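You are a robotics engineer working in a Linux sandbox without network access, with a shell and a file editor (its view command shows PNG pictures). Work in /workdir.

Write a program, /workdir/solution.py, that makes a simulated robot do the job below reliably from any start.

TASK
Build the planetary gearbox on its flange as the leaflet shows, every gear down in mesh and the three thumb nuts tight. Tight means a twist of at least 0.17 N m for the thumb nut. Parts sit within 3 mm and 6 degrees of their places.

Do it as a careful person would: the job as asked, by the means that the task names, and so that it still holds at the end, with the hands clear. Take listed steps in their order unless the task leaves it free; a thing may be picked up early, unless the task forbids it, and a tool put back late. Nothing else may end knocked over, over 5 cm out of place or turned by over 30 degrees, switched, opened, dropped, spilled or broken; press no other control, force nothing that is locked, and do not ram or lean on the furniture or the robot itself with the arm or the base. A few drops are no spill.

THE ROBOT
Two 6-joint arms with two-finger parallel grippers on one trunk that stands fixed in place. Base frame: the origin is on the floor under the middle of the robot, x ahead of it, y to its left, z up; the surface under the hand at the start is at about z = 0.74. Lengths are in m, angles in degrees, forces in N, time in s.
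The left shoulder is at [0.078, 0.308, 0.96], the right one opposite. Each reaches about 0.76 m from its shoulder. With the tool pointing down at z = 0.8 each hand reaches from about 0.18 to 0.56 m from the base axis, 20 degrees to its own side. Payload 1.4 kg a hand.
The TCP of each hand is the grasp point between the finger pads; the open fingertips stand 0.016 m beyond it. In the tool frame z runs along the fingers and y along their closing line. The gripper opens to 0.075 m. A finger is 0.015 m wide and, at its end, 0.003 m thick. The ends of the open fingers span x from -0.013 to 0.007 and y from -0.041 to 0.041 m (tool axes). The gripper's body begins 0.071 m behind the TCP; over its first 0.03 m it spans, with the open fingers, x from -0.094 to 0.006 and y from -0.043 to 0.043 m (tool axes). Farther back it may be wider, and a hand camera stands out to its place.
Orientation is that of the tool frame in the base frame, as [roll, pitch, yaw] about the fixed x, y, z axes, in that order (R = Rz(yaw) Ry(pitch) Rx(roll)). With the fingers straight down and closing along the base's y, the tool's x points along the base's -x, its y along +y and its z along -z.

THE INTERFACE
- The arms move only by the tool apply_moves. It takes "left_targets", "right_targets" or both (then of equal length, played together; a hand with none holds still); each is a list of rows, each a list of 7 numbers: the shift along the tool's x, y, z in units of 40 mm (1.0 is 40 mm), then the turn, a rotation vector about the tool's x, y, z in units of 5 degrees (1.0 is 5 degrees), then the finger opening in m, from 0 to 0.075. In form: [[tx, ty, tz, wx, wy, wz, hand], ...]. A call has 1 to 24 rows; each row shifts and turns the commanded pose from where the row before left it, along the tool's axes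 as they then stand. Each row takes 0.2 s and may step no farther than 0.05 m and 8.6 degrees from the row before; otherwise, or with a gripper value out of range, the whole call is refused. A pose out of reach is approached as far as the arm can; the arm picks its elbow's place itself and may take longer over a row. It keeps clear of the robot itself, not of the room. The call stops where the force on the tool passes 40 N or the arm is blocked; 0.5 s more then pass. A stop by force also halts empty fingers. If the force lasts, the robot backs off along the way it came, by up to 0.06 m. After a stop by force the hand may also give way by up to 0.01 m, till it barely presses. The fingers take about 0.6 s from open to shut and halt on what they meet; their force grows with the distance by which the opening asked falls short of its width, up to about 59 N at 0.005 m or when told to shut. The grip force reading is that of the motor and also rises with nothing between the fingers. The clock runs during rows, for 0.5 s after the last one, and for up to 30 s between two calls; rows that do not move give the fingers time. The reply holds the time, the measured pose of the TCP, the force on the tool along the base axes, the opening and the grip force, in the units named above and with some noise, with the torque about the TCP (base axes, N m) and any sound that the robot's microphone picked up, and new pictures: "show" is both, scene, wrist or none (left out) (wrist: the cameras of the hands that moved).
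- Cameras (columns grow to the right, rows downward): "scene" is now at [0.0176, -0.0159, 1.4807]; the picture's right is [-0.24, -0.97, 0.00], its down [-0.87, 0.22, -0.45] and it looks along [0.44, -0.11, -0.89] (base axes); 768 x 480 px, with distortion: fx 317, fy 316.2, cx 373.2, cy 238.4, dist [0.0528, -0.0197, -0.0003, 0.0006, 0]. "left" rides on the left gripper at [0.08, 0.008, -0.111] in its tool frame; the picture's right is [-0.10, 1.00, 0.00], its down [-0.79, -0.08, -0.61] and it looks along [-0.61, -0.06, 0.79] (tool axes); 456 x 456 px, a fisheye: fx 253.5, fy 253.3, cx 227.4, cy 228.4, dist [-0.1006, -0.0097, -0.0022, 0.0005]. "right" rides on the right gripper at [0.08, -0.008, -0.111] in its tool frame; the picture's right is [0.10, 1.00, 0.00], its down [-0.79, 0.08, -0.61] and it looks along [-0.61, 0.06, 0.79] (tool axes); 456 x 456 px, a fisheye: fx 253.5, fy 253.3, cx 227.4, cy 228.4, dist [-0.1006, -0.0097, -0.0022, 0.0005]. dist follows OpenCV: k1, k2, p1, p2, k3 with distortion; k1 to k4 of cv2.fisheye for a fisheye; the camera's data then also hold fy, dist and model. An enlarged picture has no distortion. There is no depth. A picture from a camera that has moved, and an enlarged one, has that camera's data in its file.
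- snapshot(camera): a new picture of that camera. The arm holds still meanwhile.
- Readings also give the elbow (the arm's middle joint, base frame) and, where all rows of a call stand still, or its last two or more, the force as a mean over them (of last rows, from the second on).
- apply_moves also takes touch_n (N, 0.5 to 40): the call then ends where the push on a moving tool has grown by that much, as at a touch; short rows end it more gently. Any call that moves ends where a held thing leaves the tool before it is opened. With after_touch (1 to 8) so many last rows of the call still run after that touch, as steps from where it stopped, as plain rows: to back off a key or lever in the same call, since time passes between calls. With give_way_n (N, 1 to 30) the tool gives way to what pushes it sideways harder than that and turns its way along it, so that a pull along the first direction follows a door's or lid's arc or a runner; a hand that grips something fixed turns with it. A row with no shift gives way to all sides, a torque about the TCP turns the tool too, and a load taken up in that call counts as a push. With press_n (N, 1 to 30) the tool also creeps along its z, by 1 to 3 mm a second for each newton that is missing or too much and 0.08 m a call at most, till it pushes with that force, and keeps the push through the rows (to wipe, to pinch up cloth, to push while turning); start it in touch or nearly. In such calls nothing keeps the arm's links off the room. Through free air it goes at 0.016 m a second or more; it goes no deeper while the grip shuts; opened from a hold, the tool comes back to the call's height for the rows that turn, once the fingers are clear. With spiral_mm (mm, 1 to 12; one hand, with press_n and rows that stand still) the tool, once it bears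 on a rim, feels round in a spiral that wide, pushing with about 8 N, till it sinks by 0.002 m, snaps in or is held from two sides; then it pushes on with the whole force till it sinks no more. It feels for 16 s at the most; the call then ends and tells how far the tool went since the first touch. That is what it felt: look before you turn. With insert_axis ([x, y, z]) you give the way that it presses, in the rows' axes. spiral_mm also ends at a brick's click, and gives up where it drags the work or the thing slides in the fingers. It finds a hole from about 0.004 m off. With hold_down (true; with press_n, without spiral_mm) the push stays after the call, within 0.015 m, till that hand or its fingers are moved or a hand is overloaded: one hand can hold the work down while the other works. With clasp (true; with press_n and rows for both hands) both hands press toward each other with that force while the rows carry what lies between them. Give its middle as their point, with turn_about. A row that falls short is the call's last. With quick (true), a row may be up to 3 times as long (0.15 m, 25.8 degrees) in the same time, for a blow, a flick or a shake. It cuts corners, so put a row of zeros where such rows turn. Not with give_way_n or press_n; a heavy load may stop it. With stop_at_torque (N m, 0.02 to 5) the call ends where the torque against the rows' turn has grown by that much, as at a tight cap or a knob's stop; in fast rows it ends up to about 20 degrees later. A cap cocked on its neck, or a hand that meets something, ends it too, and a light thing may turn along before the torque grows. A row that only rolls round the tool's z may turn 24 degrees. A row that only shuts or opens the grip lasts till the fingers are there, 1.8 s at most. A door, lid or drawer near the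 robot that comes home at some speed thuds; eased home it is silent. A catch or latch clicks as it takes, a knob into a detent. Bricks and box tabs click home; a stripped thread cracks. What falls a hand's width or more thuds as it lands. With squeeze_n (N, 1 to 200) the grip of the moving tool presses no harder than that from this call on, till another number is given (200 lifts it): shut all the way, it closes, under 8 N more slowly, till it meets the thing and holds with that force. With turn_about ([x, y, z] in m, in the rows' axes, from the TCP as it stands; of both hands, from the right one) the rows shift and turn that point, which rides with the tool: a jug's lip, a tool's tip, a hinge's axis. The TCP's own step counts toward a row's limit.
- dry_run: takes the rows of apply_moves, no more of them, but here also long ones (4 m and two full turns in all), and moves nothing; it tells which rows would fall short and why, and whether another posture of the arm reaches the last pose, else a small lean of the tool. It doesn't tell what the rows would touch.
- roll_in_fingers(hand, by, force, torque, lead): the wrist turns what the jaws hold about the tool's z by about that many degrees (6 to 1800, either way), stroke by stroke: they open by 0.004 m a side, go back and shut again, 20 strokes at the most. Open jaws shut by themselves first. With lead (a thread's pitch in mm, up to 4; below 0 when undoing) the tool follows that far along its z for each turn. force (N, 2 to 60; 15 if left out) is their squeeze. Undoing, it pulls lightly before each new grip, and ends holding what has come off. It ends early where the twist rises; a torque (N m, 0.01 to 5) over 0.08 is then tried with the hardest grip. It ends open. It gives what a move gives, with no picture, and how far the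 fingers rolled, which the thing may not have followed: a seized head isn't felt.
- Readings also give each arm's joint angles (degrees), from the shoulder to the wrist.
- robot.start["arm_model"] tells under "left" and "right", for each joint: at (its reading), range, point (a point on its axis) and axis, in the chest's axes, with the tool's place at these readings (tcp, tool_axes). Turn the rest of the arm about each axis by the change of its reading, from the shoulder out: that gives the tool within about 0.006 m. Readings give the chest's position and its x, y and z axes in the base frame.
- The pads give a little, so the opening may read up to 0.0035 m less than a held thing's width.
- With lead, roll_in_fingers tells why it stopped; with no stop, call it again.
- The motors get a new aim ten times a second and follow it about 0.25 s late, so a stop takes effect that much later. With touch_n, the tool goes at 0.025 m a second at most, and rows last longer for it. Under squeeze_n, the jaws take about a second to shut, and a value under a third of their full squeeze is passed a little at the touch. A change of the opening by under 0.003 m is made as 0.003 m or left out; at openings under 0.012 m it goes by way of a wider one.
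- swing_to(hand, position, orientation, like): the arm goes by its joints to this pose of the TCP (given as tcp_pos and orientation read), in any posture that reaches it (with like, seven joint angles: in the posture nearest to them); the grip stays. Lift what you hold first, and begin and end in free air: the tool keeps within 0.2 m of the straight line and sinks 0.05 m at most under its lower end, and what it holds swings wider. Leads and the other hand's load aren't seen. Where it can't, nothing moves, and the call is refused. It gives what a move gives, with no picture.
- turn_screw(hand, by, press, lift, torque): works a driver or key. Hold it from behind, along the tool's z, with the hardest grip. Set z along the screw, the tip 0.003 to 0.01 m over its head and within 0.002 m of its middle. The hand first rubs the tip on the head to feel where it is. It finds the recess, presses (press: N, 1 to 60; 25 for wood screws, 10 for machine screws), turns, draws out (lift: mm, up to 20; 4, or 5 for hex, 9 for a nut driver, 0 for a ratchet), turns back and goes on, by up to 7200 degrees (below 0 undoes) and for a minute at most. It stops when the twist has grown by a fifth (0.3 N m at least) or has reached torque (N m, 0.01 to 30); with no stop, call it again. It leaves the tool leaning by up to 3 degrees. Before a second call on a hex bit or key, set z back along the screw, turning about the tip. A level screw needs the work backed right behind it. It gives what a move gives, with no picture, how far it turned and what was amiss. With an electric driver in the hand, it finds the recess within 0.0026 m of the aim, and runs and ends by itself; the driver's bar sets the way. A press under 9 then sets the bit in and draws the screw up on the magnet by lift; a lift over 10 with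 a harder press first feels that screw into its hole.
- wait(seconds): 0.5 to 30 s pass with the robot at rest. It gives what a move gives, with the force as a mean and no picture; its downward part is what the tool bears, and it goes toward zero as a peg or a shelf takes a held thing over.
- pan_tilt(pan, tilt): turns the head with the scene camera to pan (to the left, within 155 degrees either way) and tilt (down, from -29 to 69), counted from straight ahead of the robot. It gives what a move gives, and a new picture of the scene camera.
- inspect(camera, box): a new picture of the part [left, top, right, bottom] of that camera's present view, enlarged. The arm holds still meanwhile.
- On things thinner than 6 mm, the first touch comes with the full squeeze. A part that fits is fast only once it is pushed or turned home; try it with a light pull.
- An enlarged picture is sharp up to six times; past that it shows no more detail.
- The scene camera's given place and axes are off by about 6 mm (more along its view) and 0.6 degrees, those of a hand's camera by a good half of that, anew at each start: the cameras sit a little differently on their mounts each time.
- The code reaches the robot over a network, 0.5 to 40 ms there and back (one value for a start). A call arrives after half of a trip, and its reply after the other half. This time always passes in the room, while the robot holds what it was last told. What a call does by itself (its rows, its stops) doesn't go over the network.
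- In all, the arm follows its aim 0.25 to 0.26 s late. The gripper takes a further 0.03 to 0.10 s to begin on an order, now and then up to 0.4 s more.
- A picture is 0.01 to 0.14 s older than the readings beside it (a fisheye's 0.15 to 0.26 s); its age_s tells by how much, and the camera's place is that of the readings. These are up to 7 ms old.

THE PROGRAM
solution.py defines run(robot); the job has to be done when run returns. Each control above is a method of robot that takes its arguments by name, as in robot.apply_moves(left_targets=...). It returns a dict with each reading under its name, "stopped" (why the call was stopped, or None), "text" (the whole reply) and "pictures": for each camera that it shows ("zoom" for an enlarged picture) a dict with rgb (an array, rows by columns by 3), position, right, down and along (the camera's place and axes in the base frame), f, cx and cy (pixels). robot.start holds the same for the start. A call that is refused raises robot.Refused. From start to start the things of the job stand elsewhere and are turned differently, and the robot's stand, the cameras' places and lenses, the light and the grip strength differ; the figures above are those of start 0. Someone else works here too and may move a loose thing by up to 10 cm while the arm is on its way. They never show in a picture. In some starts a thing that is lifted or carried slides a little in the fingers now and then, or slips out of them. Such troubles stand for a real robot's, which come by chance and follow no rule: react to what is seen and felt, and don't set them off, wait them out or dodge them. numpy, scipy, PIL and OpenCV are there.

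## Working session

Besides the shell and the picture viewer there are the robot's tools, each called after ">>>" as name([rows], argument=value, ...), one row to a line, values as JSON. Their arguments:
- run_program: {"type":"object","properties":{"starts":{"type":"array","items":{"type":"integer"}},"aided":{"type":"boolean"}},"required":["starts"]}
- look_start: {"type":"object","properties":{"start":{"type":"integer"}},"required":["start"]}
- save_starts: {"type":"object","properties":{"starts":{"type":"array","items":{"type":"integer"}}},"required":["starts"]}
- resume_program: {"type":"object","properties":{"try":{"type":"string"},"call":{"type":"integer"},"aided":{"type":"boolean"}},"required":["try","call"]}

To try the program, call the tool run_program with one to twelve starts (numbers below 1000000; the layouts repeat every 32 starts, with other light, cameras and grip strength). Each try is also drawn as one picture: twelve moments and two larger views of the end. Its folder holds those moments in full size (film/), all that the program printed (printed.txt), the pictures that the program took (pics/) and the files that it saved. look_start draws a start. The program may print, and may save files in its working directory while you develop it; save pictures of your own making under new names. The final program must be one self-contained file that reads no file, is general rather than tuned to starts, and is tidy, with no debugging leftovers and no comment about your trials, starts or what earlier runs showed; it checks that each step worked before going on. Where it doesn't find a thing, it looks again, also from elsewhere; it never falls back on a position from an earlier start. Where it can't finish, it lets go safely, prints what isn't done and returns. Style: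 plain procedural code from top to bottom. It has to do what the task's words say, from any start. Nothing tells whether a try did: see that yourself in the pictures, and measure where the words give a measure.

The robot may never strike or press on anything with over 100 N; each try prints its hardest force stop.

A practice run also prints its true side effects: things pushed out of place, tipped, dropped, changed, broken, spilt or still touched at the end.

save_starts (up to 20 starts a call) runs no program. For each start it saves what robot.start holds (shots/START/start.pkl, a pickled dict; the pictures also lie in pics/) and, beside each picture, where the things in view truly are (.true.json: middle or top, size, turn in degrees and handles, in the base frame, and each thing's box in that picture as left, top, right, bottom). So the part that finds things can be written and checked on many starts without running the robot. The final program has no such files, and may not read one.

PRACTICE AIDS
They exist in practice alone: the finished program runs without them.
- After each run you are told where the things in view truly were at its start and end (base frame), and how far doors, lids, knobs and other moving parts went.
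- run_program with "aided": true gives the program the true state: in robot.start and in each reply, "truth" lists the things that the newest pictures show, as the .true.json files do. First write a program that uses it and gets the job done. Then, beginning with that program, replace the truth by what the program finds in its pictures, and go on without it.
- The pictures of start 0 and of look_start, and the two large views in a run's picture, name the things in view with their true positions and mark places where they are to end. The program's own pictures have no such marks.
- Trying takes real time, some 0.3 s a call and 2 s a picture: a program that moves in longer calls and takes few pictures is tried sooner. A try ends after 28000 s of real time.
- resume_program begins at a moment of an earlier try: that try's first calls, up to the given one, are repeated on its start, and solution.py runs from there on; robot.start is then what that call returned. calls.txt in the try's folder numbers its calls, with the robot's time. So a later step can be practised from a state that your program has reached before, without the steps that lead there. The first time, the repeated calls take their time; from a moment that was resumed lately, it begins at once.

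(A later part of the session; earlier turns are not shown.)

```bash
cd /workdir && ls && cat build.sh && wc -l src/*.py
```

```text
__pycache__
build.sh
dev
old
pics
runs
shots
solution.py
src
start0
#!/bin/bash
# build.sh [extra files]  -> debug build;  build.sh final -> stripped build
cd /workdir
if [ "$1" = final ]; then cat $(grep -L '^#DBGFILE' src/*.py) | grep -v '#DBG' > solution.py
else cat src/*.py "$@" > solution.py; fi
python3 -m py_compile solution.py && wc -l solution.py; date
     7 src/00_head.py
    72 src/05_dbg.py
    70 src/10_geom.py
   304 src/20_arm.py
   126 src/30_shapes.py
   175 src/35_parts.py
   216 src/40_fit.py
   121 src/50_look.py
   233 src/55_survey.py
   307 src/60_plan.py
   339 src/70_handle.py
   216 src/80_build.py
    94 src/85_nuts.py
   166 src/87_hunt.py
   127 src/90_run.py
  2573 total
```

```bash
cd /workdir && cat src/70_handle.py
```

```text
# ---------------------------------------------------------------- taking, moving and putting down

def allowed(across, height, tilt, yaw):
    return np.array([across, across, height, tilt * DEG, tilt * DEG, yaw * DEG])


def set_grip(arm, opening):
    """Moves the fingers and waits till they are still."""
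    relax(arm, 5, opening)
    for _ in range(3):
        if abs(arm["width"] - opening) < 1.5 or (opening == 0 and arm["squeeze"] > 25):
            break
        relax(arm, 3)


def rise(arm, height):
    for share in (1, 0.7, 0.4, 0.2):
        if go_straight(arm, shifted(tool_now(arm), share * height * UP), 9):
            break
    relax(arm)


def forget(thing):
    """Notes that a part has to be looked for anew, first round where it was last."""
    for arm in arms.values():
        if arm["held"] is thing:
            thing["T"], arm["held"] = true_pose(arm, arm["a moment ago"]) @ arm["hold"], None
    if thing["kind"] != "flange":
        things[:] = [other for other in things if other is not thing]
        work["lost"].append(thing)
        scene["empty"] += [(thing["kind"], middle_of(thing))] * (thing["where"] in ("table", "work"))


def lose(thing, why):
    forget(thing)
    raise RuntimeError(f"the {thing['kind']} {why}")


def stands(thing):
    return thing["where"] == "table" and tilt_of(thing["T"]) < DEG


def turned_over(kind, T):
    return T @ frame(2 * WAIST[kind] * UP, np.diag([1, -1, -1]))


def fit_closely(view, kind, T, radius, bodies):
    """Fits a part that lies about at T, trying it with either face up, turned about its axis and tipped a little."""
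    group, loose, waist, fits = [(SHAPES[kind], np.eye(4))], allowed(8, 5, 10, 10), frame(WAIST[kind] * UP), []
    for U, handicap in ((T, 0), (turned_over(kind, T), 0.02))[:1 if kind == "planet" else 2]:
        poses = spun(U, PERIOD.get(kind, 0) / 2 * DEG, min(7.5 * DEG, 3.5 / SIZE[kind]))
        U = search([view], group, poses, disc_of_shifts(radius, 2), 2, loose, bodies, 4)[0]
        for tip in [np.zeros(3)] + [polar(12 * DEG, way) for way in np.arange(4) * 90 * DEG]:
            V = U @ waist @ frame(R=turn(tip)) @ inverse(waist)
            V, support, _ = refine([view], group, V, V, loose, bodies, 2.5)
            fits.append(((support - handicap - 0.35) * len(visible_edges(view, group, V, bodies)[0]) ** 0.5, V))
    U = max(fits, key=lambda fit: fit[0])[1]
    U, support, _ = refine([view], group, U, U, loose, bodies)
    return (turned_over(kind, U) if kind == "planet" and U[2, 2] < -0.1 else U), support


def find_loose(arm, thing):
    """Measures a thing that is not held, whether it stands on the table or not. Returns its pose as the hand sees it."""
    kind = thing["kind"]
    if stands(thing):
        view = locate(arm, thing, 8 if arm["landmark"] is thing else 14) or locate(arm, thing, 35)
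        if view is None:
            lose(thing, "is not where it was")
        # A ring's two faces can only be told apart from above.
        if kind not in ("flange", "planet", "red") and (kind != "ring" or tool_now(arm)[2, 2] < -np.cos(22 * DEG)):
            faces = (view["seen at"], turned_over(kind, view["seen at"]))
            up, down = (refine([view], group_of(thing), U, U, allowed(3, 3, 2, 5), neighbours(thing))[1] for U in faces)
            trace("FACE", up, down)  #DBG
            if down > up + (-0.06 if kind in ("nut", "bush") else 0.04):
                thing["T"] = resting_pose(kind, thing["T"][:3, 3], turned_over(kind, thing["T"])[:3, :3])
                raise RuntimeError(f"the {kind} lies upside down")
        return level(view["seen at"]) @ frame((view["seen at"][2, 3] - TABLE) * UP)
    view = look(arm, middle_of(thing), max(SIZE[kind], HEIGHT[kind] * 0.6) + 14)
    T, support = fit_closely(view, kind, thing["T"], 12, neighbours(thing))
    period = PERIOD.get(kind, 0.01) * DEG
    T = T @ upright(yaw=round(yaw_of(inverse(T) @ thing["T"]) / period) * period)
    trace("find", thing["kind"], support, difference(T, thing["T"]) / SC, "tilt", tilt_of(T) / DEG)  #DBG
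    trace_fit(view, group_of(thing), T, neighbours(thing), support, "find")  #DBG
    if support < LEAST_SUPPORT:
        lose(thing, "is not where it was")
    thing["T"] = T
    return T


def above(arm, T, thing, gap):
    """The pose T raised till the fingertips are gap higher than a thing's top, or as far as the arm can."""
    top = apply(thing["T"], SHAPES[thing["kind"]]["skin"])[:, 2].max()
    lift = top + gap - apply(T, PAD)[2]
    for inward in range(0, 100, 10):
        U = shifted(T, lift * UP - polar(inward, bearing(arm, T[:3, 3])))
        if reachable(arm, U) is not None:
            return U
    raise RuntimeError(f"the {thing['kind']} is out of reach")


def close_on(arm, thing, G):
    """Brings the open fingers round a thing at the grip G and shuts them."""
    kind = thing["kind"]
    roomy = clearance(thing["T"] @ G, opening_for(kind, 8, G), obstacles(thing["T"][:3, 3])) > 5
    opening = opening_for(kind, 8 if roomy else min(5, room_round(thing)), G)
    travel(arm, above(arm, thing["T"] @ G, thing, 12), opening)
    tilt = tilt_of(thing["T"])
    seen_at = find_loose(arm, thing)
    if abs(tilt_of(seen_at) - tilt) > 20 * DEG:
        raise RuntimeError(f"the {kind} lies otherwise than it seemed")
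    T = seen_at @ G
    if norm((T - tool_now(arm))[:2, 3]) > 2.5:
        go_straight(arm, above(arm, T, thing, 7), 8)
    if not go_straight(arm, T, 6):
        raise RuntimeError(f"the hand could not get down to the {kind}")
    relax(arm)
    if tool_now(arm)[2, 3] - T[2, 3] < 8:
        settle(arm, T, PAD, allowed(1.8, 1.1, 1.2, 3))
    if tool_now(arm)[2, 3] - T[2, 3] > 4:
        raise RuntimeError(f"the fingers landed on something by the {kind}")
    set_grip(arm, 0)
    trace("grip", kind, "width", arm["width"], "squeeze", arm["squeeze"], difference(tool_now(arm), T) / SC)  #DBG
    if abs(arm["width"] - width_at(kind, G)) > 4:
        set_grip(arm, max(opening, min(OPEN, arm["width"] + 6)))
        raise RuntimeError(f"the fingers did not close on the {kind}")
    return seen_at


def take(arm, thing, G):
    seen_at = close_on(arm, thing, G)
    # The pads draw the part to the middle between them and set it parallel to them.
    off = inverse(tool_now(arm)) @ seen_at @ G
    arm["hold"] = frame((off[0, 3], 0, off[2, 3]), turn((0, turn_vector(off[:3, :3])[1], 0))) @ inverse(G)
    height = max(30, STUD_TOP + 8 - apply(seen_at, SHAPES[thing["kind"]]["skin"])[:, 2].min() + TABLE) if thing["where"] == "work" else 30
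    arm["held"], arm["landmark"], thing["where"] = thing, None, "hand"
    rise(arm, height)
    check_hold(arm)


def check_grip(arm):
    if arm["width"] < EMPTY:
        lose(arm["held"], "slipped out of the fingers")


def check_hold(arm):
    """Measures how the held part sits in the fingers. Returns whether it could be made out."""
    check_grip(arm)
    thing, tool = arm["held"], tool_now(arm)
    kind = thing["kind"]
    thing["T"] = before = tool @ arm["hold"]
    view = look(arm, middle_of(thing), max(SIZE[kind], HEIGHT[kind] * 0.6) + 6)
    view = dict(view, blockers=view["blockers"][:1])
    others = neighbours(thing)
    T, support, _ = search([view], group_of(thing), spun(before, 2 * DEG, 2 * DEG), disc_of_shifts(2.5, 0.8), 0.8, allowed(2, 2, 2, 4), others, tries=2)
    if support < LEAST_SUPPORT + 0.15:
        pivot = tool @ frame(PAD - 5 * UP)
        poses = [U for a in np.arange(-20, 21, 5) * DEG for U in spun(pivot @ frame(R=turn((0, a, 0))) @ inverse(pivot) @ before, 10 * DEG * (kind in PERIOD), 5 * DEG)]
        wide = search([view], group_of(thing), poses, disc_of_shifts(8, 1.6, (-6, -3, 0, 3)), 1.6, allowed(4, 3, 4, 5), others, tries=4)
        T, support = wide[:2] if wide[1] > support + 0.03 else (T, support)
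    if kind not in PERIOD:
        T = T @ upright(yaw=yaw_of(inverse(T) @ before))
    trace("hold", kind, "sup", support, "change", difference(T, before) / SC, "tilt", tilt_of(T) / DEG)  #DBG
    trace_fit(view, group_of(thing), T, others, support, "hold")  #DBG
    if support > LEAST_SUPPORT - 0.1:
        thing["T"], arm["hold"] = T, inverse(tool) @ T
    return support > LEAST_SUPPORT - 0.1


def lower(arm, T, stride, swing=None, entry=np.inf):
    """Lowers the hand toward T stride by stride, pressing lightly where it is held up. Returns how far above T it ends.

    With swing it also wiggles the held part there, round in a circle and so far about its axis; less so at the entry's height."""
    stuck = 0
    while True:
        check_grip(arm)
        left = tool_now(arm)[2, 3] - T[2, 3]
        if left < 0.5 or (left < 2.3 and stuck) or stuck >= (2 if swing is None else 3 if left > entry - 2 else 5):
            return left
        goal = shifted(T, max(left - (min(5 + stuck, 7) if stuck else stride), -3.5) * UP)
        path = straight_path(arm, shifted(T, left * UP), goal, arm["now"], 4)
        if path and stuck > 1:
            for a in np.arange(10) * 45 * DEG:
                d = np.r_[polar(1.0, a), 0, 0, swing * np.sin(a)] * stuck * (a < 400 * DEG)
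                q = joints_for(arm, nudged(goal @ arm["hold"], d) @ inverse(arm["hold"]), path[-1])
                path += [] if q is None else [q, q]
        if path is None or drive(arm, path, free=False):
            raise RuntimeError("the hand was stopped on its way down")
        gained = left - (tool_now(arm)[2, 3] - T[2, 3])
        stuck = stuck + 1 if gained < 0.45 * min(stride, left + 1, 5) else 0
        trace("   lower", "left", float(left - gained), "stuck", stuck, difference(tool_now(arm) @ arm["hold"], T @ arm["hold"])[[0, 1, 3, 4, 5]] / SC[[0, 1, 3, 4, 5]], "F", arm["force"])  #DBG


def let_go(arm, where, room):
    thing = arm["held"]
    thing["T"], thing["where"], arm["held"] = tool_now(arm) @ arm["hold"], where, None
    set_grip(arm, opening_for(thing["kind"], room))
    return thing


def put_down(arm, S):
    kind = arm["held"]["kind"]
    travel(arm, shifted(S @ inverse(arm["hold"]), 22 * UP))
    known = check_hold(arm)
    T = S @ inverse(arm["hold"])
    if reachable(arm, T) is None or lowest(T, arm["width"]) < 0.5:
        T = shifted(tool_now(arm), -min(lowest(tool_now(arm), arm["width"]) - 1, apply(arm["held"]["T"], SHAPES[kind]["skin"])[:, 2].min() - TABLE) * UP)
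    go_straight(arm, shifted(T, (9 if known else 18) * UP), 6)
    lower(arm, shifted(T, -10 * UP), 6)
    relax(arm)
    thing = let_go(arm, "table", 6)
    thing["T"] = level(S) if tilt_of(S) < LEEWAY[kind] * DEG else S
    rise(arm, HEIGHT[kind] - GRIP[kind][2] + 20)
    find_loose(arm, thing)


def set_aside(arm):
    """Puts what the hand holds down at a free place, upright if the hand can lean that far."""
    thing = arm["held"]
    check_hold(arm)
    G = inverse(arm["hold"])
    lean = np.arctan2(-G[2, 0], -G[2, 2])
    for share in (1, 0.5, 0):
        for _, p in free_places(thing):
            points = obstacles(p)
            for twist in np.array([0, 30, -30, 60, -60, 90, -90]) * DEG:
                S = resting_pose(thing["kind"], p, (tool_pose(p, bearing(arm, p) + twist, share * lean) @ arm["hold"])[:3, :3])
                T = shifted(S @ G, np.clip(2 - lowest(S @ G, OPEN), 0, 5) * UP)
                if pose_cost(arm, T, opening_for(thing["kind"], 6), points, {}) < 10 and can_work_at(arm, T, 30):
                    return put_down(arm, S)
    raise RuntimeError(f"no free place was found for the {thing['kind']}")


def look_first(arm, thing, G):
    travel(arm, above(arm, thing["T"] @ G, thing, 35), OPEN)
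    find_loose(arm, thing)


def plan_shift(thing, hands):
    seats = [(cost, upright(*p, yaw + yaw_of(thing["T"]))) for cost, p in free_places(thing) for yaw in np.arange(0, 360, 30) * DEG]
    plan = tilt_of(thing["T"]) < 15 * DEG and plan_transfer(thing, seats, MOVING_LEANS, False, hands)
    for brush in (0, 1, 5, 9):
        plan = plan or plan_righting(thing, hands, brush)
    return plan


def shift_thing(thing):
    """Moves a thing to a free place from which it can better be built in, or first a part that keeps the hand from it."""
    p = middle_of(thing)
    arm = nearest_arm(p)
    under_camera = p - polar(150 * (distance_from(arm, p) > 600), bearing(arm, p))
    close = [other for other in things if stands(other) and other["kind"] in STEPS and other is not thing
             and distance_to_way(middle_of(other), p, under_camera) < SIZE[other["kind"]] + SIZE[thing["kind"]] + 16]
    for moved in [thing] + close:
        plan = plan_shift(moved, HANDS)
        if plan:
            look_first(plan[0], moved, plan[1])
            plan = plan_shift(moved, [plan[0]["hand"]])
        if plan:
            break
    else:
        lose(thing, "can't be got at")
    thing, (arm, G, S) = moved, plan
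    trace("SHIFT", thing["kind"], arm["hand"], thing["T"][:2, 3], "to", S[:2, 3], "lean", tilt_of(G @ frame(R=POINTING_DOWN)) / DEG, "tilt", tilt_of(thing["T"]) / DEG, "to", tilt_of(S) / DEG)  #DBG
    take(arm, thing, G)
    put_down(arm, S)
    thing["moves"] = thing.get("moves", 0) + 1


def draw_flange():
    """Draws the flange over the table to the work spot by its foremost stud."""
    flange, options, known = the("flange")[0], [], {}
    way, points = (work["spot"] - flange["T"][:3, 3]), obstacles(flange["T"][:3, 3])
    for arm in arms.values():
        for G, lean in grips("flange", MOVING_LEANS, False):
            G = shifted(G, STAGE_HEIGHT * len(the("ring", "stack")) * UP + HEIGHT["cover"] / 2 * len(the("cover", "stack")) * UP)
            T = flange["T"] @ G
            ahead = unit(way[:2]) @ unit((apply(T, PAD) - flange["T"][:3, 3])[:2])
            cost = pose_cost(arm, T, opening_for("flange", 8), points, known) + 6 * (1 - ahead) + (lean / (30 * DEG)) ** 2 + whim()
            options.append((cost + 2 * (1 - abs(np.cos(heading_of(T) - np.arctan2(way[1], way[0])))), arm["hand"], G))
    for cost, hand, G in sorted(options, key=lambda option: option[0]):
        arm = arms[hand]
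        if cost == np.inf:
            raise RuntimeError("the flange is out of reach")
        if can_work_at(arm, flange["T"] @ G, 90) and reachable(arm, shifted(flange["T"] @ G, unit(way) * min(norm(way), 90))) is not None:
            break
    trace("DRAW", hand, flange["T"][:2, 3], "to", work["spot"][:2], "lean", tilt_of(G @ frame(R=POINTING_DOWN)) / DEG)  #DBG
    close_on(arm, flange, G)
    held_at = tool_now(arm)
    for _ in range(int(norm(way) / 30) + 3):
        way, begin = work["spot"] - flange["T"][:3, 3], tool_now(arm)
        stud = apply(begin, PAD) - flange["T"][:3, 3]
        if (norm(way) < 22 and handy(flange["T"][:3, 3], 5)) or abs(way[:2] @ unit(stud[:2])) < 4:
            break
        goal = frame(np.r_[begin[:2, 3] + (unit(way) * min(norm(way), 40))[:2], held_at[2, 3]], held_at[:3, :3])
        arrived = pull_to(arm, goal)
        move_thing(flange, shifted(flange["T"], (tool_now(arm) - begin)[:3, 3] * [1, 1, 0]))
        fit_drawn_flange(arm, flange)
        if not arrived:
            break
    relax(arm, 4)
    regain_aim(arm)
    set_grip(arm, opening_for("flange", 8))
    rise(arm, STUD_TOP - GRIP["flange"][1] + 15)
    set_landmark(arm, flange, 8, 10 * DEG)
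    find_loose(arm, flange)


def pull_to(arm, T):
    """Moves toward T against a load, letting the aim run ahead of the joints by as much as it takes. Returns whether it got there."""
    most, distances = np.array([5, 6, 8, 20, 20, 10]) * DEG, [np.inf] * 10
    for _ in range(18):
        left = difference(T, tool_now(arm))
        distances.append(norm(left[:2]))
        if distances[-1] < 4:
            return True
        if distances[-11] - distances[-1] < 2:
            break
        left[:2] *= min(1, 9 / norm(left[:2]))
        q = joints_for(arm, nudged(tool_now(arm), left), arm["now"])
        if q is None:
            break
        aim = arm["now"] + (arm["aim"] + q - 2 * arm["now"]).clip(-most, most)
        if not clear_of_trunk(shifted(read_pose(arm, aim), [10, 0, 0])):
            break
        if send(arm, [(aim + arm["aim"]) / 2, aim, aim]):
            raise RuntimeError("the flange would not slide")
        trace("   pull", difference(T, tool_now(arm)) / SC, "lead", (arm["aim"] - arm["now"]) / DEG)  #DBG
    return False


def fit_drawn_flange(arm, flange):
    view = look(arm, middle_of(flange), 90)
    T, support, _ = search([view], group_of(flange), spun(flange["T"], 30 * DEG, 3.5 * DEG), disc_of_shifts(28, 3.5), 3.5, allowed(20, 4, 3, 20))
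    trace("drawn", support, T[:3, 3], "tilt", tilt_of(T) / DEG)  #DBG
    trace_fit(view, group_of(flange), T, [], support)  #DBG
    if support > 0.45:
        move_thing(flange, level(T))
```

```bash
cd /workdir && cat src/00_head.py src/10_geom.py src/20_arm.py
```

```text
"""Builds the planetary gearbox of the leaflet on its flange."""
import functools

import cv2
import numpy as np
from scipy.spatial import ConvexHull
from scipy.spatial.transform import Rotation


# ---------------------------------------------------------------- geometry (mm and radians)

DEG = np.pi / 180
UP = np.array([0.0, 0.0, 1.0])


def turn(vector):
    return cv2.Rodrigues(np.asarray(vector, float))[0]


def turn_vector(R):
    return Rotation.from_matrix(R).as_rotvec()


def frame(p=(0, 0, 0), R=np.eye(3)):
    T = np.eye(4)
    T[:3, :3], T[:3, 3] = R, p
    return T


def upright(x=0.0, y=0.0, z=0.0, yaw=0.0):
    return frame((x, y, z), turn((0, 0, yaw)))


def inverse(T):
    return frame(-T[:3, :3].T @ T[:3, 3], T[:3, :3].T)


def apply(T, P):
    return np.asarray(P, float) @ T[:3, :3].T + T[:3, 3]


def shifted(T, d):
    return frame(T[:3, 3] + d, T[:3, :3])


def nudged(T, d):
    """T shifted by d[:3] and turned about its own origin by d[3:], both in the outer frame's axes."""
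    return frame(T[:3, 3] + d[:3], turn(d[3:]) @ T[:3, :3])


def difference(A, B):
    """The nudge that takes B to A."""
    return np.r_[A[:3, 3] - B[:3, 3], turn_vector(A[:3, :3] @ B[:3, :3].T)]


def yaw_of(T):
    return np.arctan2(T[1, 0] - T[0, 1], T[0, 0] + T[1, 1])


def tilt_of(T):
    return np.arccos(np.clip(T[2, 2], -1, 1))


def wrap(angle, period=2 * np.pi):
    return (angle + period / 2) % period - period / 2


def polar(radius, angle, z=0.0):
    return np.array([radius * np.cos(angle), radius * np.sin(angle), z])


def norm(v):
    return np.linalg.norm(v, axis=-1)


def unit(v):
    return v / np.maximum(norm(v), 1e-12)[..., None]


# ---------------------------------------------------------------- the arms: where they are

HANDS = ("left", "right")
JOINTS = [0, 1, 3, 4, 5, 6]
POINTING_DOWN = np.diag([-1.0, 1.0, -1.0])
OPEN, EMPTY = 75.0, 6.0
TABLE = 740.0
FELL_SHORT = "the arm fell short"
# The share of a motor's lag behind its aim by which the link in turn lags behind the motor's reading.
GIVE = np.array([0.3, 0.05, 0.04, 0.09, 0.14, 0.12])
# How far an aim must lead each joint to overcome its friction, upward and downward.
PLAY = np.array([[0.45, 1.2, 0.85, 0.85, 0.72, 0.8], [-0.45, -1.45, -1.2, -0.72, -0.72, -0.8]]) * DEG
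STIFFNESS = np.array([80, 80, 80, 8, 8, 8]) * 1000.0  # N mm per radian
# What each arm learns from its pictures: six joint offsets, five sags, a shift of its foot, and how the landmark that it looks at is off.
USUAL_ERRORS = np.r_[np.zeros(6), np.array([0.2, 0.9, 0.2, 1.4, 1.2]) * DEG, np.zeros(9)]
ERROR_SPREAD = np.r_[np.array([1.2, 1.5, 1.5, 2, 2, 2, 0.4, 0.5, 0.5, 0.7, 0.7]) * DEG, 8, 8, 1.5, 3, 3, 2.5, np.array([0.25, 0.25, 5]) * DEG]
arms = {}


def set_up_arm(robot, hand):
    start = robot.start
    model = start["arm_model"][hand]
    chest = np.array(start["chest position"]) * 1000
    tool = frame(np.array(model["tcp"]) * 1000 + chest, Rotation.from_matrix(np.array(model["tool_axes"]).T).as_matrix())
    arm = {"hand": hand, "side": 1 if hand == "left" else -1, "robot": robot, "tool": tool, "sent": tool,
           "at": np.array(model["at"])[JOINTS] * DEG, "limits": (np.array(model["range"])[JOINTS] + [1, -1]) * DEG,
           "points": np.array(model["point"])[JOINTS] * 1000 + chest, "axes": unit(np.array(model["axis"])[JOINTS]),
           "grip": OPEN, "lens": make_view(start["pictures"][hand]), "play": PLAY.copy(), "held": None, "parked": False, "calibrated": False,
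           "errors": USUAL_ERRORS.copy(), "doubt": np.diag(ERROR_SPREAD ** 2), "landmark": None}
    arm["aim"], arm["stops"] = arm["at"].copy(), arm["limits"].copy()
    arm["mount"] = arm["given mount"] = inverse(tool) @ arm["lens"]["given"]
    arms[hand] = arm
    take_readings(arm, start)


def chain(arm, q):
    """The tool's pose at the joint angles q, with each joint's point and axis."""
    R, p, points, axes = np.eye(3), np.zeros(3), [], []
    for point, axis, angle in zip(arm["points"], arm["axes"], q - arm["at"]):
        points.append(R @ point + p)
        axes.append(R @ axis)
        R = R @ turn(axis * angle)
        p = points[-1] - R @ point
    return frame(p, R) @ arm["tool"], np.array(points), np.array(axes)


def read_pose(arm, q):
    return chain(arm, q)[0]


def jacobian(arm, q, p=None):
    """How a frame at p (the TCP if left out) that rides with the tool moves with each joint."""
    T, points, axes = chain(arm, q)
    return np.vstack([np.cross(axes, (T[:3, 3] if p is None else p) - points).T, axes.T])


def error_terms(arm, q):
    """How each offset and each sag bends the joints at q."""
    T, points, axes = chain(arm, q)
    hand, loaded = apply(T, [-30, 0, -110]), [1, 1, 2, 3, 4]
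    terms = np.eye(6, 11)
    terms[loaded, range(6, 11)] = np.cross(np.array([hand, points[2], hand, hand, hand]) - points[loaded], axes[loaded])[:, 2] / 300
    return terms


def true_pose(arm, q):
    return shifted(read_pose(arm, q + error_terms(arm, q) @ arm["errors"][:11]), arm["errors"][11:14])


def tool_now(arm):
    return true_pose(arm, arm["now"])


def joints_for(arm, T, q, spare=2 * DEG):
    """Joint readings near q at which the tool truly is at T, or None where it can't get there with room to spare."""
    scale = np.array([1, 1, 1, 200, 200, 200.0])
    for _ in range(25):
        miss = difference(T, true_pose(arm, q)) * scale
        if norm(miss) < 0.03:
            return q if within_limits(arm, q, spare) else None
        J = jacobian(arm, q) * scale[:, None]
        step = np.linalg.solve(J.T @ J + 20 * np.eye(6), J.T @ miss)
        q = q + step * min(1, 0.5 / np.abs(step).max())
    return None


def clear_of_trunk(T):
    wrist, camera = apply(T, [(-44, 0, -132), (80, 0, -111)])
    return (wrist[0] > 246 or abs(wrist[1]) > 300) and (camera[0] > 195 or abs(camera[1]) > 400 or camera[2] > 1000)


def reachable(arm, T, spare=2 * DEG):
    """As joints_for, from the posture that the arm usually has there."""
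    if not clear_of_trunk(T):
        return None
    way, side = bearing(arm, T[:3, 3]), arm["side"]
    return joints_for(arm, T, np.array([-side * way, 45 * DEG, 75 * DEG, 50 * DEG, 90 * DEG, side * wrap(heading_of(T) - way)]), spare)


def within_limits(arm, q, spare):
    """Whether the readings q and the true angles both are within the joints' ranges, with the elbow well bent."""
    both, ranges = np.array([q, q + error_terms(arm, q) @ arm["errors"][:11]]), np.array([arm["stops"], arm["limits"]])
    return bool((both > ranges[..., 0] + spare).all() and (both < ranges[..., 1] - spare).all() and q[2] > 26 * DEG + spare)


def take_readings(arm, reply):
    """The joint readings are rounded coarsely, so they are sharpened with the reading of the tool's pose."""
    hand = arm["hand"]
    q = np.array(reply[hand + "_joint angles"])[JOINTS] * DEG
    T = frame(np.array(reply[hand + "_tcp_pos"]) * 1000, Rotation.from_euler("xyz", reply[hand + "_orientation"], degrees=True).as_matrix())
    weight = np.array([10, 10, 10, 2000, 2000, 2000])
    J = np.vstack([jacobian(arm, q) * weight[:, None], 2000 * np.eye(6)])
    arm["q"] = q + np.linalg.lstsq(J, np.r_[difference(T, read_pose(arm, q)) * weight, np.zeros(6)], rcond=None)[0]
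    arm["now"] = arm["q"] - GIVE * (arm["aim"] - arm["q"]).clip(-6 * DEG, 6 * DEG)
    LOG.append(dict(kind="read", hand=hand, q=q, T=T))  #DBG
    arm["width"] = reply[hand + "_width"] * 1000
    arm["squeeze"] = reply[hand + "_finger_force"]
    arm["force"] = np.array(reply.get(hand + "_mean force", reply[hand + "_wrist_force"]))  #DBG
    arm["moment"] = np.array(reply[hand + "_moment"])
    arm["t"] = reply["t"]  #DBG


def tool_pose(p, yaw, lean=0.0):
    """The tool pointing down at p, its camera looking toward yaw, its tips swung forward by lean."""
    return frame(p, turn((0, 0, yaw)) @ turn((0, -lean, 0)) @ POINTING_DOWN)


def heading_of(T):
    return np.arctan2(-T[0, 1], T[1, 1])


def bearing(arm, p):
    return np.arctan2(p[1] - arm["points"][0][1], p[0] - arm["points"][0][0])


def distance_from(arm, p):
    return norm(p[..., :2] - arm["points"][0][:2])


def nearest_arm(p):
    return min(arms.values(), key=lambda arm: distance_from(arm, p))


def out_from(arm, radius, angle, z):
    return arm["points"][0] * [1, 1, 0] + polar(radius, angle, z)


# ---------------------------------------------------------------- the arms: moving them against their friction

def send(arm, aims, grip=None, **options):
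    """Plays joint aims as rows. Returns why the robot stopped, or None."""
    arm["grip"] = arm["grip"] if grip is None else float(np.clip(grip, 0, OPEN))
    path = [arm["aim"]]
    for q in aims:
        d, last = difference(read_pose(arm, q), read_pose(arm, path[-1])), path[-1]
        count = int(max(norm(d[:3]) / 45, norm(d[3:]) / (8 * DEG))) + 1
        path += [last + (q - last) * k / count for k in range(1, count + 1)]
    for first in range(1, len(path), 24):
        rows, piece = [], path[first:first + 24]
        for q in piece:
            T = read_pose(arm, q)
            step = inverse(arm["sent"]) @ T
            rows.append([*map(float, step[:3, 3] / 40), *map(float, turn_vector(step[:3, :3]) / (5 * DEG)), arm["grip"] / 1000])
            arm["sent"] = T
        reply = arm["robot"].apply_moves(**{arm["hand"] + "_targets": rows}, **options)
        arm["aim"] = piece[-1].copy()
        take_readings(arm, reply)
        trace_move(arm, piece, reply)  #DBG
        reached = min(range(first, first + len(piece)), key=lambda row: norm(path[row] - arm["q"])) if reply["stopped"] else len(path) + 1
        arm["a moment ago"] = path[np.clip(reached - 2, 0, len(path) - 1)]
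        if reply["stopped"]:
            regain_aim(arm)
            return reply["stopped"]
    return None


def regain_aim(arm):
    """After a call that moved the aim by itself, sets it to where the arm stands."""
    arm["aim"] = arm["q"].copy()
    arm["sent"] = read_pose(arm, arm["aim"])
    angles = Rotation.from_matrix(arm["sent"][:3, :3]).as_euler("xyz", degrees=True)
    try:
        reply = arm["robot"].swing_to(hand=arm["hand"], position=(arm["sent"][:3, 3] / 1000).tolist(), orientation=angles.tolist(),
                                      like=np.insert(arm["aim"] / DEG, 2, 0).tolist())
    except arm["robot"].Refused:
        trace("STOP swing refused")  #DBG
        reply = arm["robot"].wait(seconds=0.5)
    take_readings(arm, reply)


def resting_aim(arm, q):
    return q + arm["play"].mean(0)


def leading_aim(arm, q, way):
    return q + np.where(way > 0, arm["play"][0], np.where(way < 0, arm["play"][1], arm["play"].mean(0)))


def relax(arm, rows=2, grip=None):
    """Sets the aim to the middle of each joint's play, where the joints neither creep nor push."""
    return send(arm, [resting_aim(arm, arm["now"])] * rows, grip)


def drive(arm, path, grip=None, hold=2, free=True, press=0.0):
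    """Follows a path of joint angles, with the aim leading each joint by its play. In free air it learns that play.

    With press it also bears down with so many newtons."""
    marks, way, ways = arm["now"].copy(), np.zeros(6), []
    for q in path:
        moved = np.where(way * (q - marks) > 0, way, np.sign(q - marks) * (np.abs(q - marks) > 0.15 * DEG))
        marks, way = np.where(moved != 0, q, marks), np.where(moved != 0, moved, way)
        ways.append(way)
    begin = arm["now"]
    loaded = lambda q: q - press * jacobian(arm, q)[2] / STIFFNESS
    aims = [leading_aim(arm, loaded(q), w) for q, w in zip(path, ways[1:] + ways[-1:])]
    stopped = send(arm, [resting_aim(arm, loaded(begin)) / 2 + leading_aim(arm, loaded(begin), ways[0]) / 2] + aims + aims[-1:] * hold, grip)
    if free and hold and not stopped:
        lag = arm["aim"] - arm["q"]
        held_up = np.abs(lag) > 2.4 * np.abs(PLAY).max(0) + 0.9 * DEG
        if held_up.any():
            trace("STOP fell short", lag / DEG, arm["q"] / DEG)  #DBG
            at_stop = held_up[:, None] & (np.abs(arm["limits"] - arm["q"][:, None]) < 11 * DEG) & (np.outer(lag, [-1, 1]) > 0)
            arm["stops"] = np.where(at_stop, arm["q"][:, None], arm["stops"])
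            regain_aim(arm)
            return FELL_SHORT
        recent = (path[-1] - ([begin] + path)[-min(4, len(path) + 1)]) * way > 0.5 * DEG
        for joint in np.flatnonzero(recent):
            side = int(way[joint] < 0)
            play = np.clip(arm["aim"][joint] - arm["now"][joint], *np.sort(PLAY[side, joint] * np.array([-0.2, 2.0])))
            arm["play"][side, joint] += 0.3 * (play - arm["play"][side, joint])
    return stopped


def eased(count):
    """Shares of a way that begins and ends gently, for about so many full steps."""
    speeds = np.minimum(np.minimum(np.arange(1, count + 3), np.arange(count + 2, 0, -1)), 3.0)
    return np.cumsum(speeds) / speeds.sum()


def straight_path(arm, A, B, q, step=12.0):
    """Joint angles that take the tool straight from A to B, or None."""
    d, path = difference(B, A), []
    for share in eased(int(max(norm(d[:3]) / step, norm(d[3:]) / (5 * DEG)))):
        q = joints_for(arm, nudged(A, d * share), q)
        if q is None:
            return None
        path.append(q)
    return path


def joint_path(arm, a, b):
    d = difference(read_pose(arm, b), read_pose(arm, a))
    count = max(norm(d[:3]) / 35, norm(d[3:]) / (6.5 * DEG), np.abs(b - a).max() / (8 * DEG))
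    return [a + (b - a) * share for share in eased(int(count))]


def go_straight(arm, T, step=12.0, grip=None, hold=2, free=True):
    """Returns whether the tool could go the whole way."""
    path = straight_path(arm, tool_now(arm), T, arm["now"], step)
    return path is not None and not drive(arm, path, grip, hold, free)


SMALL_STEP_NOISE = np.array([0.1, 0.28, 0.28, 0.1, 0.06, 0.06]) * DEG
CHOICES = [np.array([k >> j & 1 for j in range(6)], bool) for k in range(64)]


def trim_joints(arm, change):
    """Small changes are made by a short kick of the aim, larger ones by a step."""
    kick = (np.abs(change) < 0.45 * DEG) & (SMALL_STEP_NOISE < 0.2 * DEG)
    rest = resting_aim(arm, arm["now"] + change)
    step = leading_aim(arm, arm["now"] + change, change)
    kicked = rest + np.sign(change) * np.array([0.8, 0, 0, 1.1, 0.95, 1.05]) * DEG + change * [1.1, 0, 0, 1.6, 1.8, 1.7]
    steps = [np.where(kick, rest, step)] * (0 if (kick | (change == 0)).all() else 3)
    send(arm, steps + [np.where(kick, kicked, step), rest, rest])


def settle(arm, T, point, allowed, last_joint=None):
    """Trims the joints till a point of the tool is where T puts it, within the allowed shifts and turns.

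    What last_joint would have to do for that is left for later. Returns how many trims it took."""
    for trims in range(8):
        here, there = tool_now(arm) @ frame(point), T @ frame(point)
        miss = difference(there, here) / allowed
        J = jacobian(arm, arm["now"], here[:3, 3]) / allowed[:, None]
        if last_joint is not None:
            across = np.eye(6) - np.outer(unit(J[:, last_joint]), unit(J[:, last_joint]))
            miss, J = across @ miss, across @ J
        options = []
        for chosen in CHOICES:
            if last_joint is None or not chosen[last_joint]:
                change = np.zeros(6)
                change[chosen] = np.linalg.lstsq(J[:, chosen], miss, rcond=None)[0]
                noise = (SMALL_STEP_NOISE + 0.12 * np.abs(change).clip(0, DEG)) * chosen * norm(J.T)
                options.append((norm(miss - J @ change) ** 2 + 0.7 * norm(noise) ** 2, change))
        cost, change = min(options, key=lambda option: option[0])
        if norm(miss) < 1 or cost > norm(miss) ** 2 - 0.35:
            break
        before = arm["now"]  #DBG
        trim_joints(arm, change)
        LOG.append(dict(kind="trim", want=change, got=arm["now"] - before, hand=arm["hand"], tag=CUR["tag"]))  #DBG
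    trace("   settled", trims, miss * allowed / SC)  #DBG
    return trims
```

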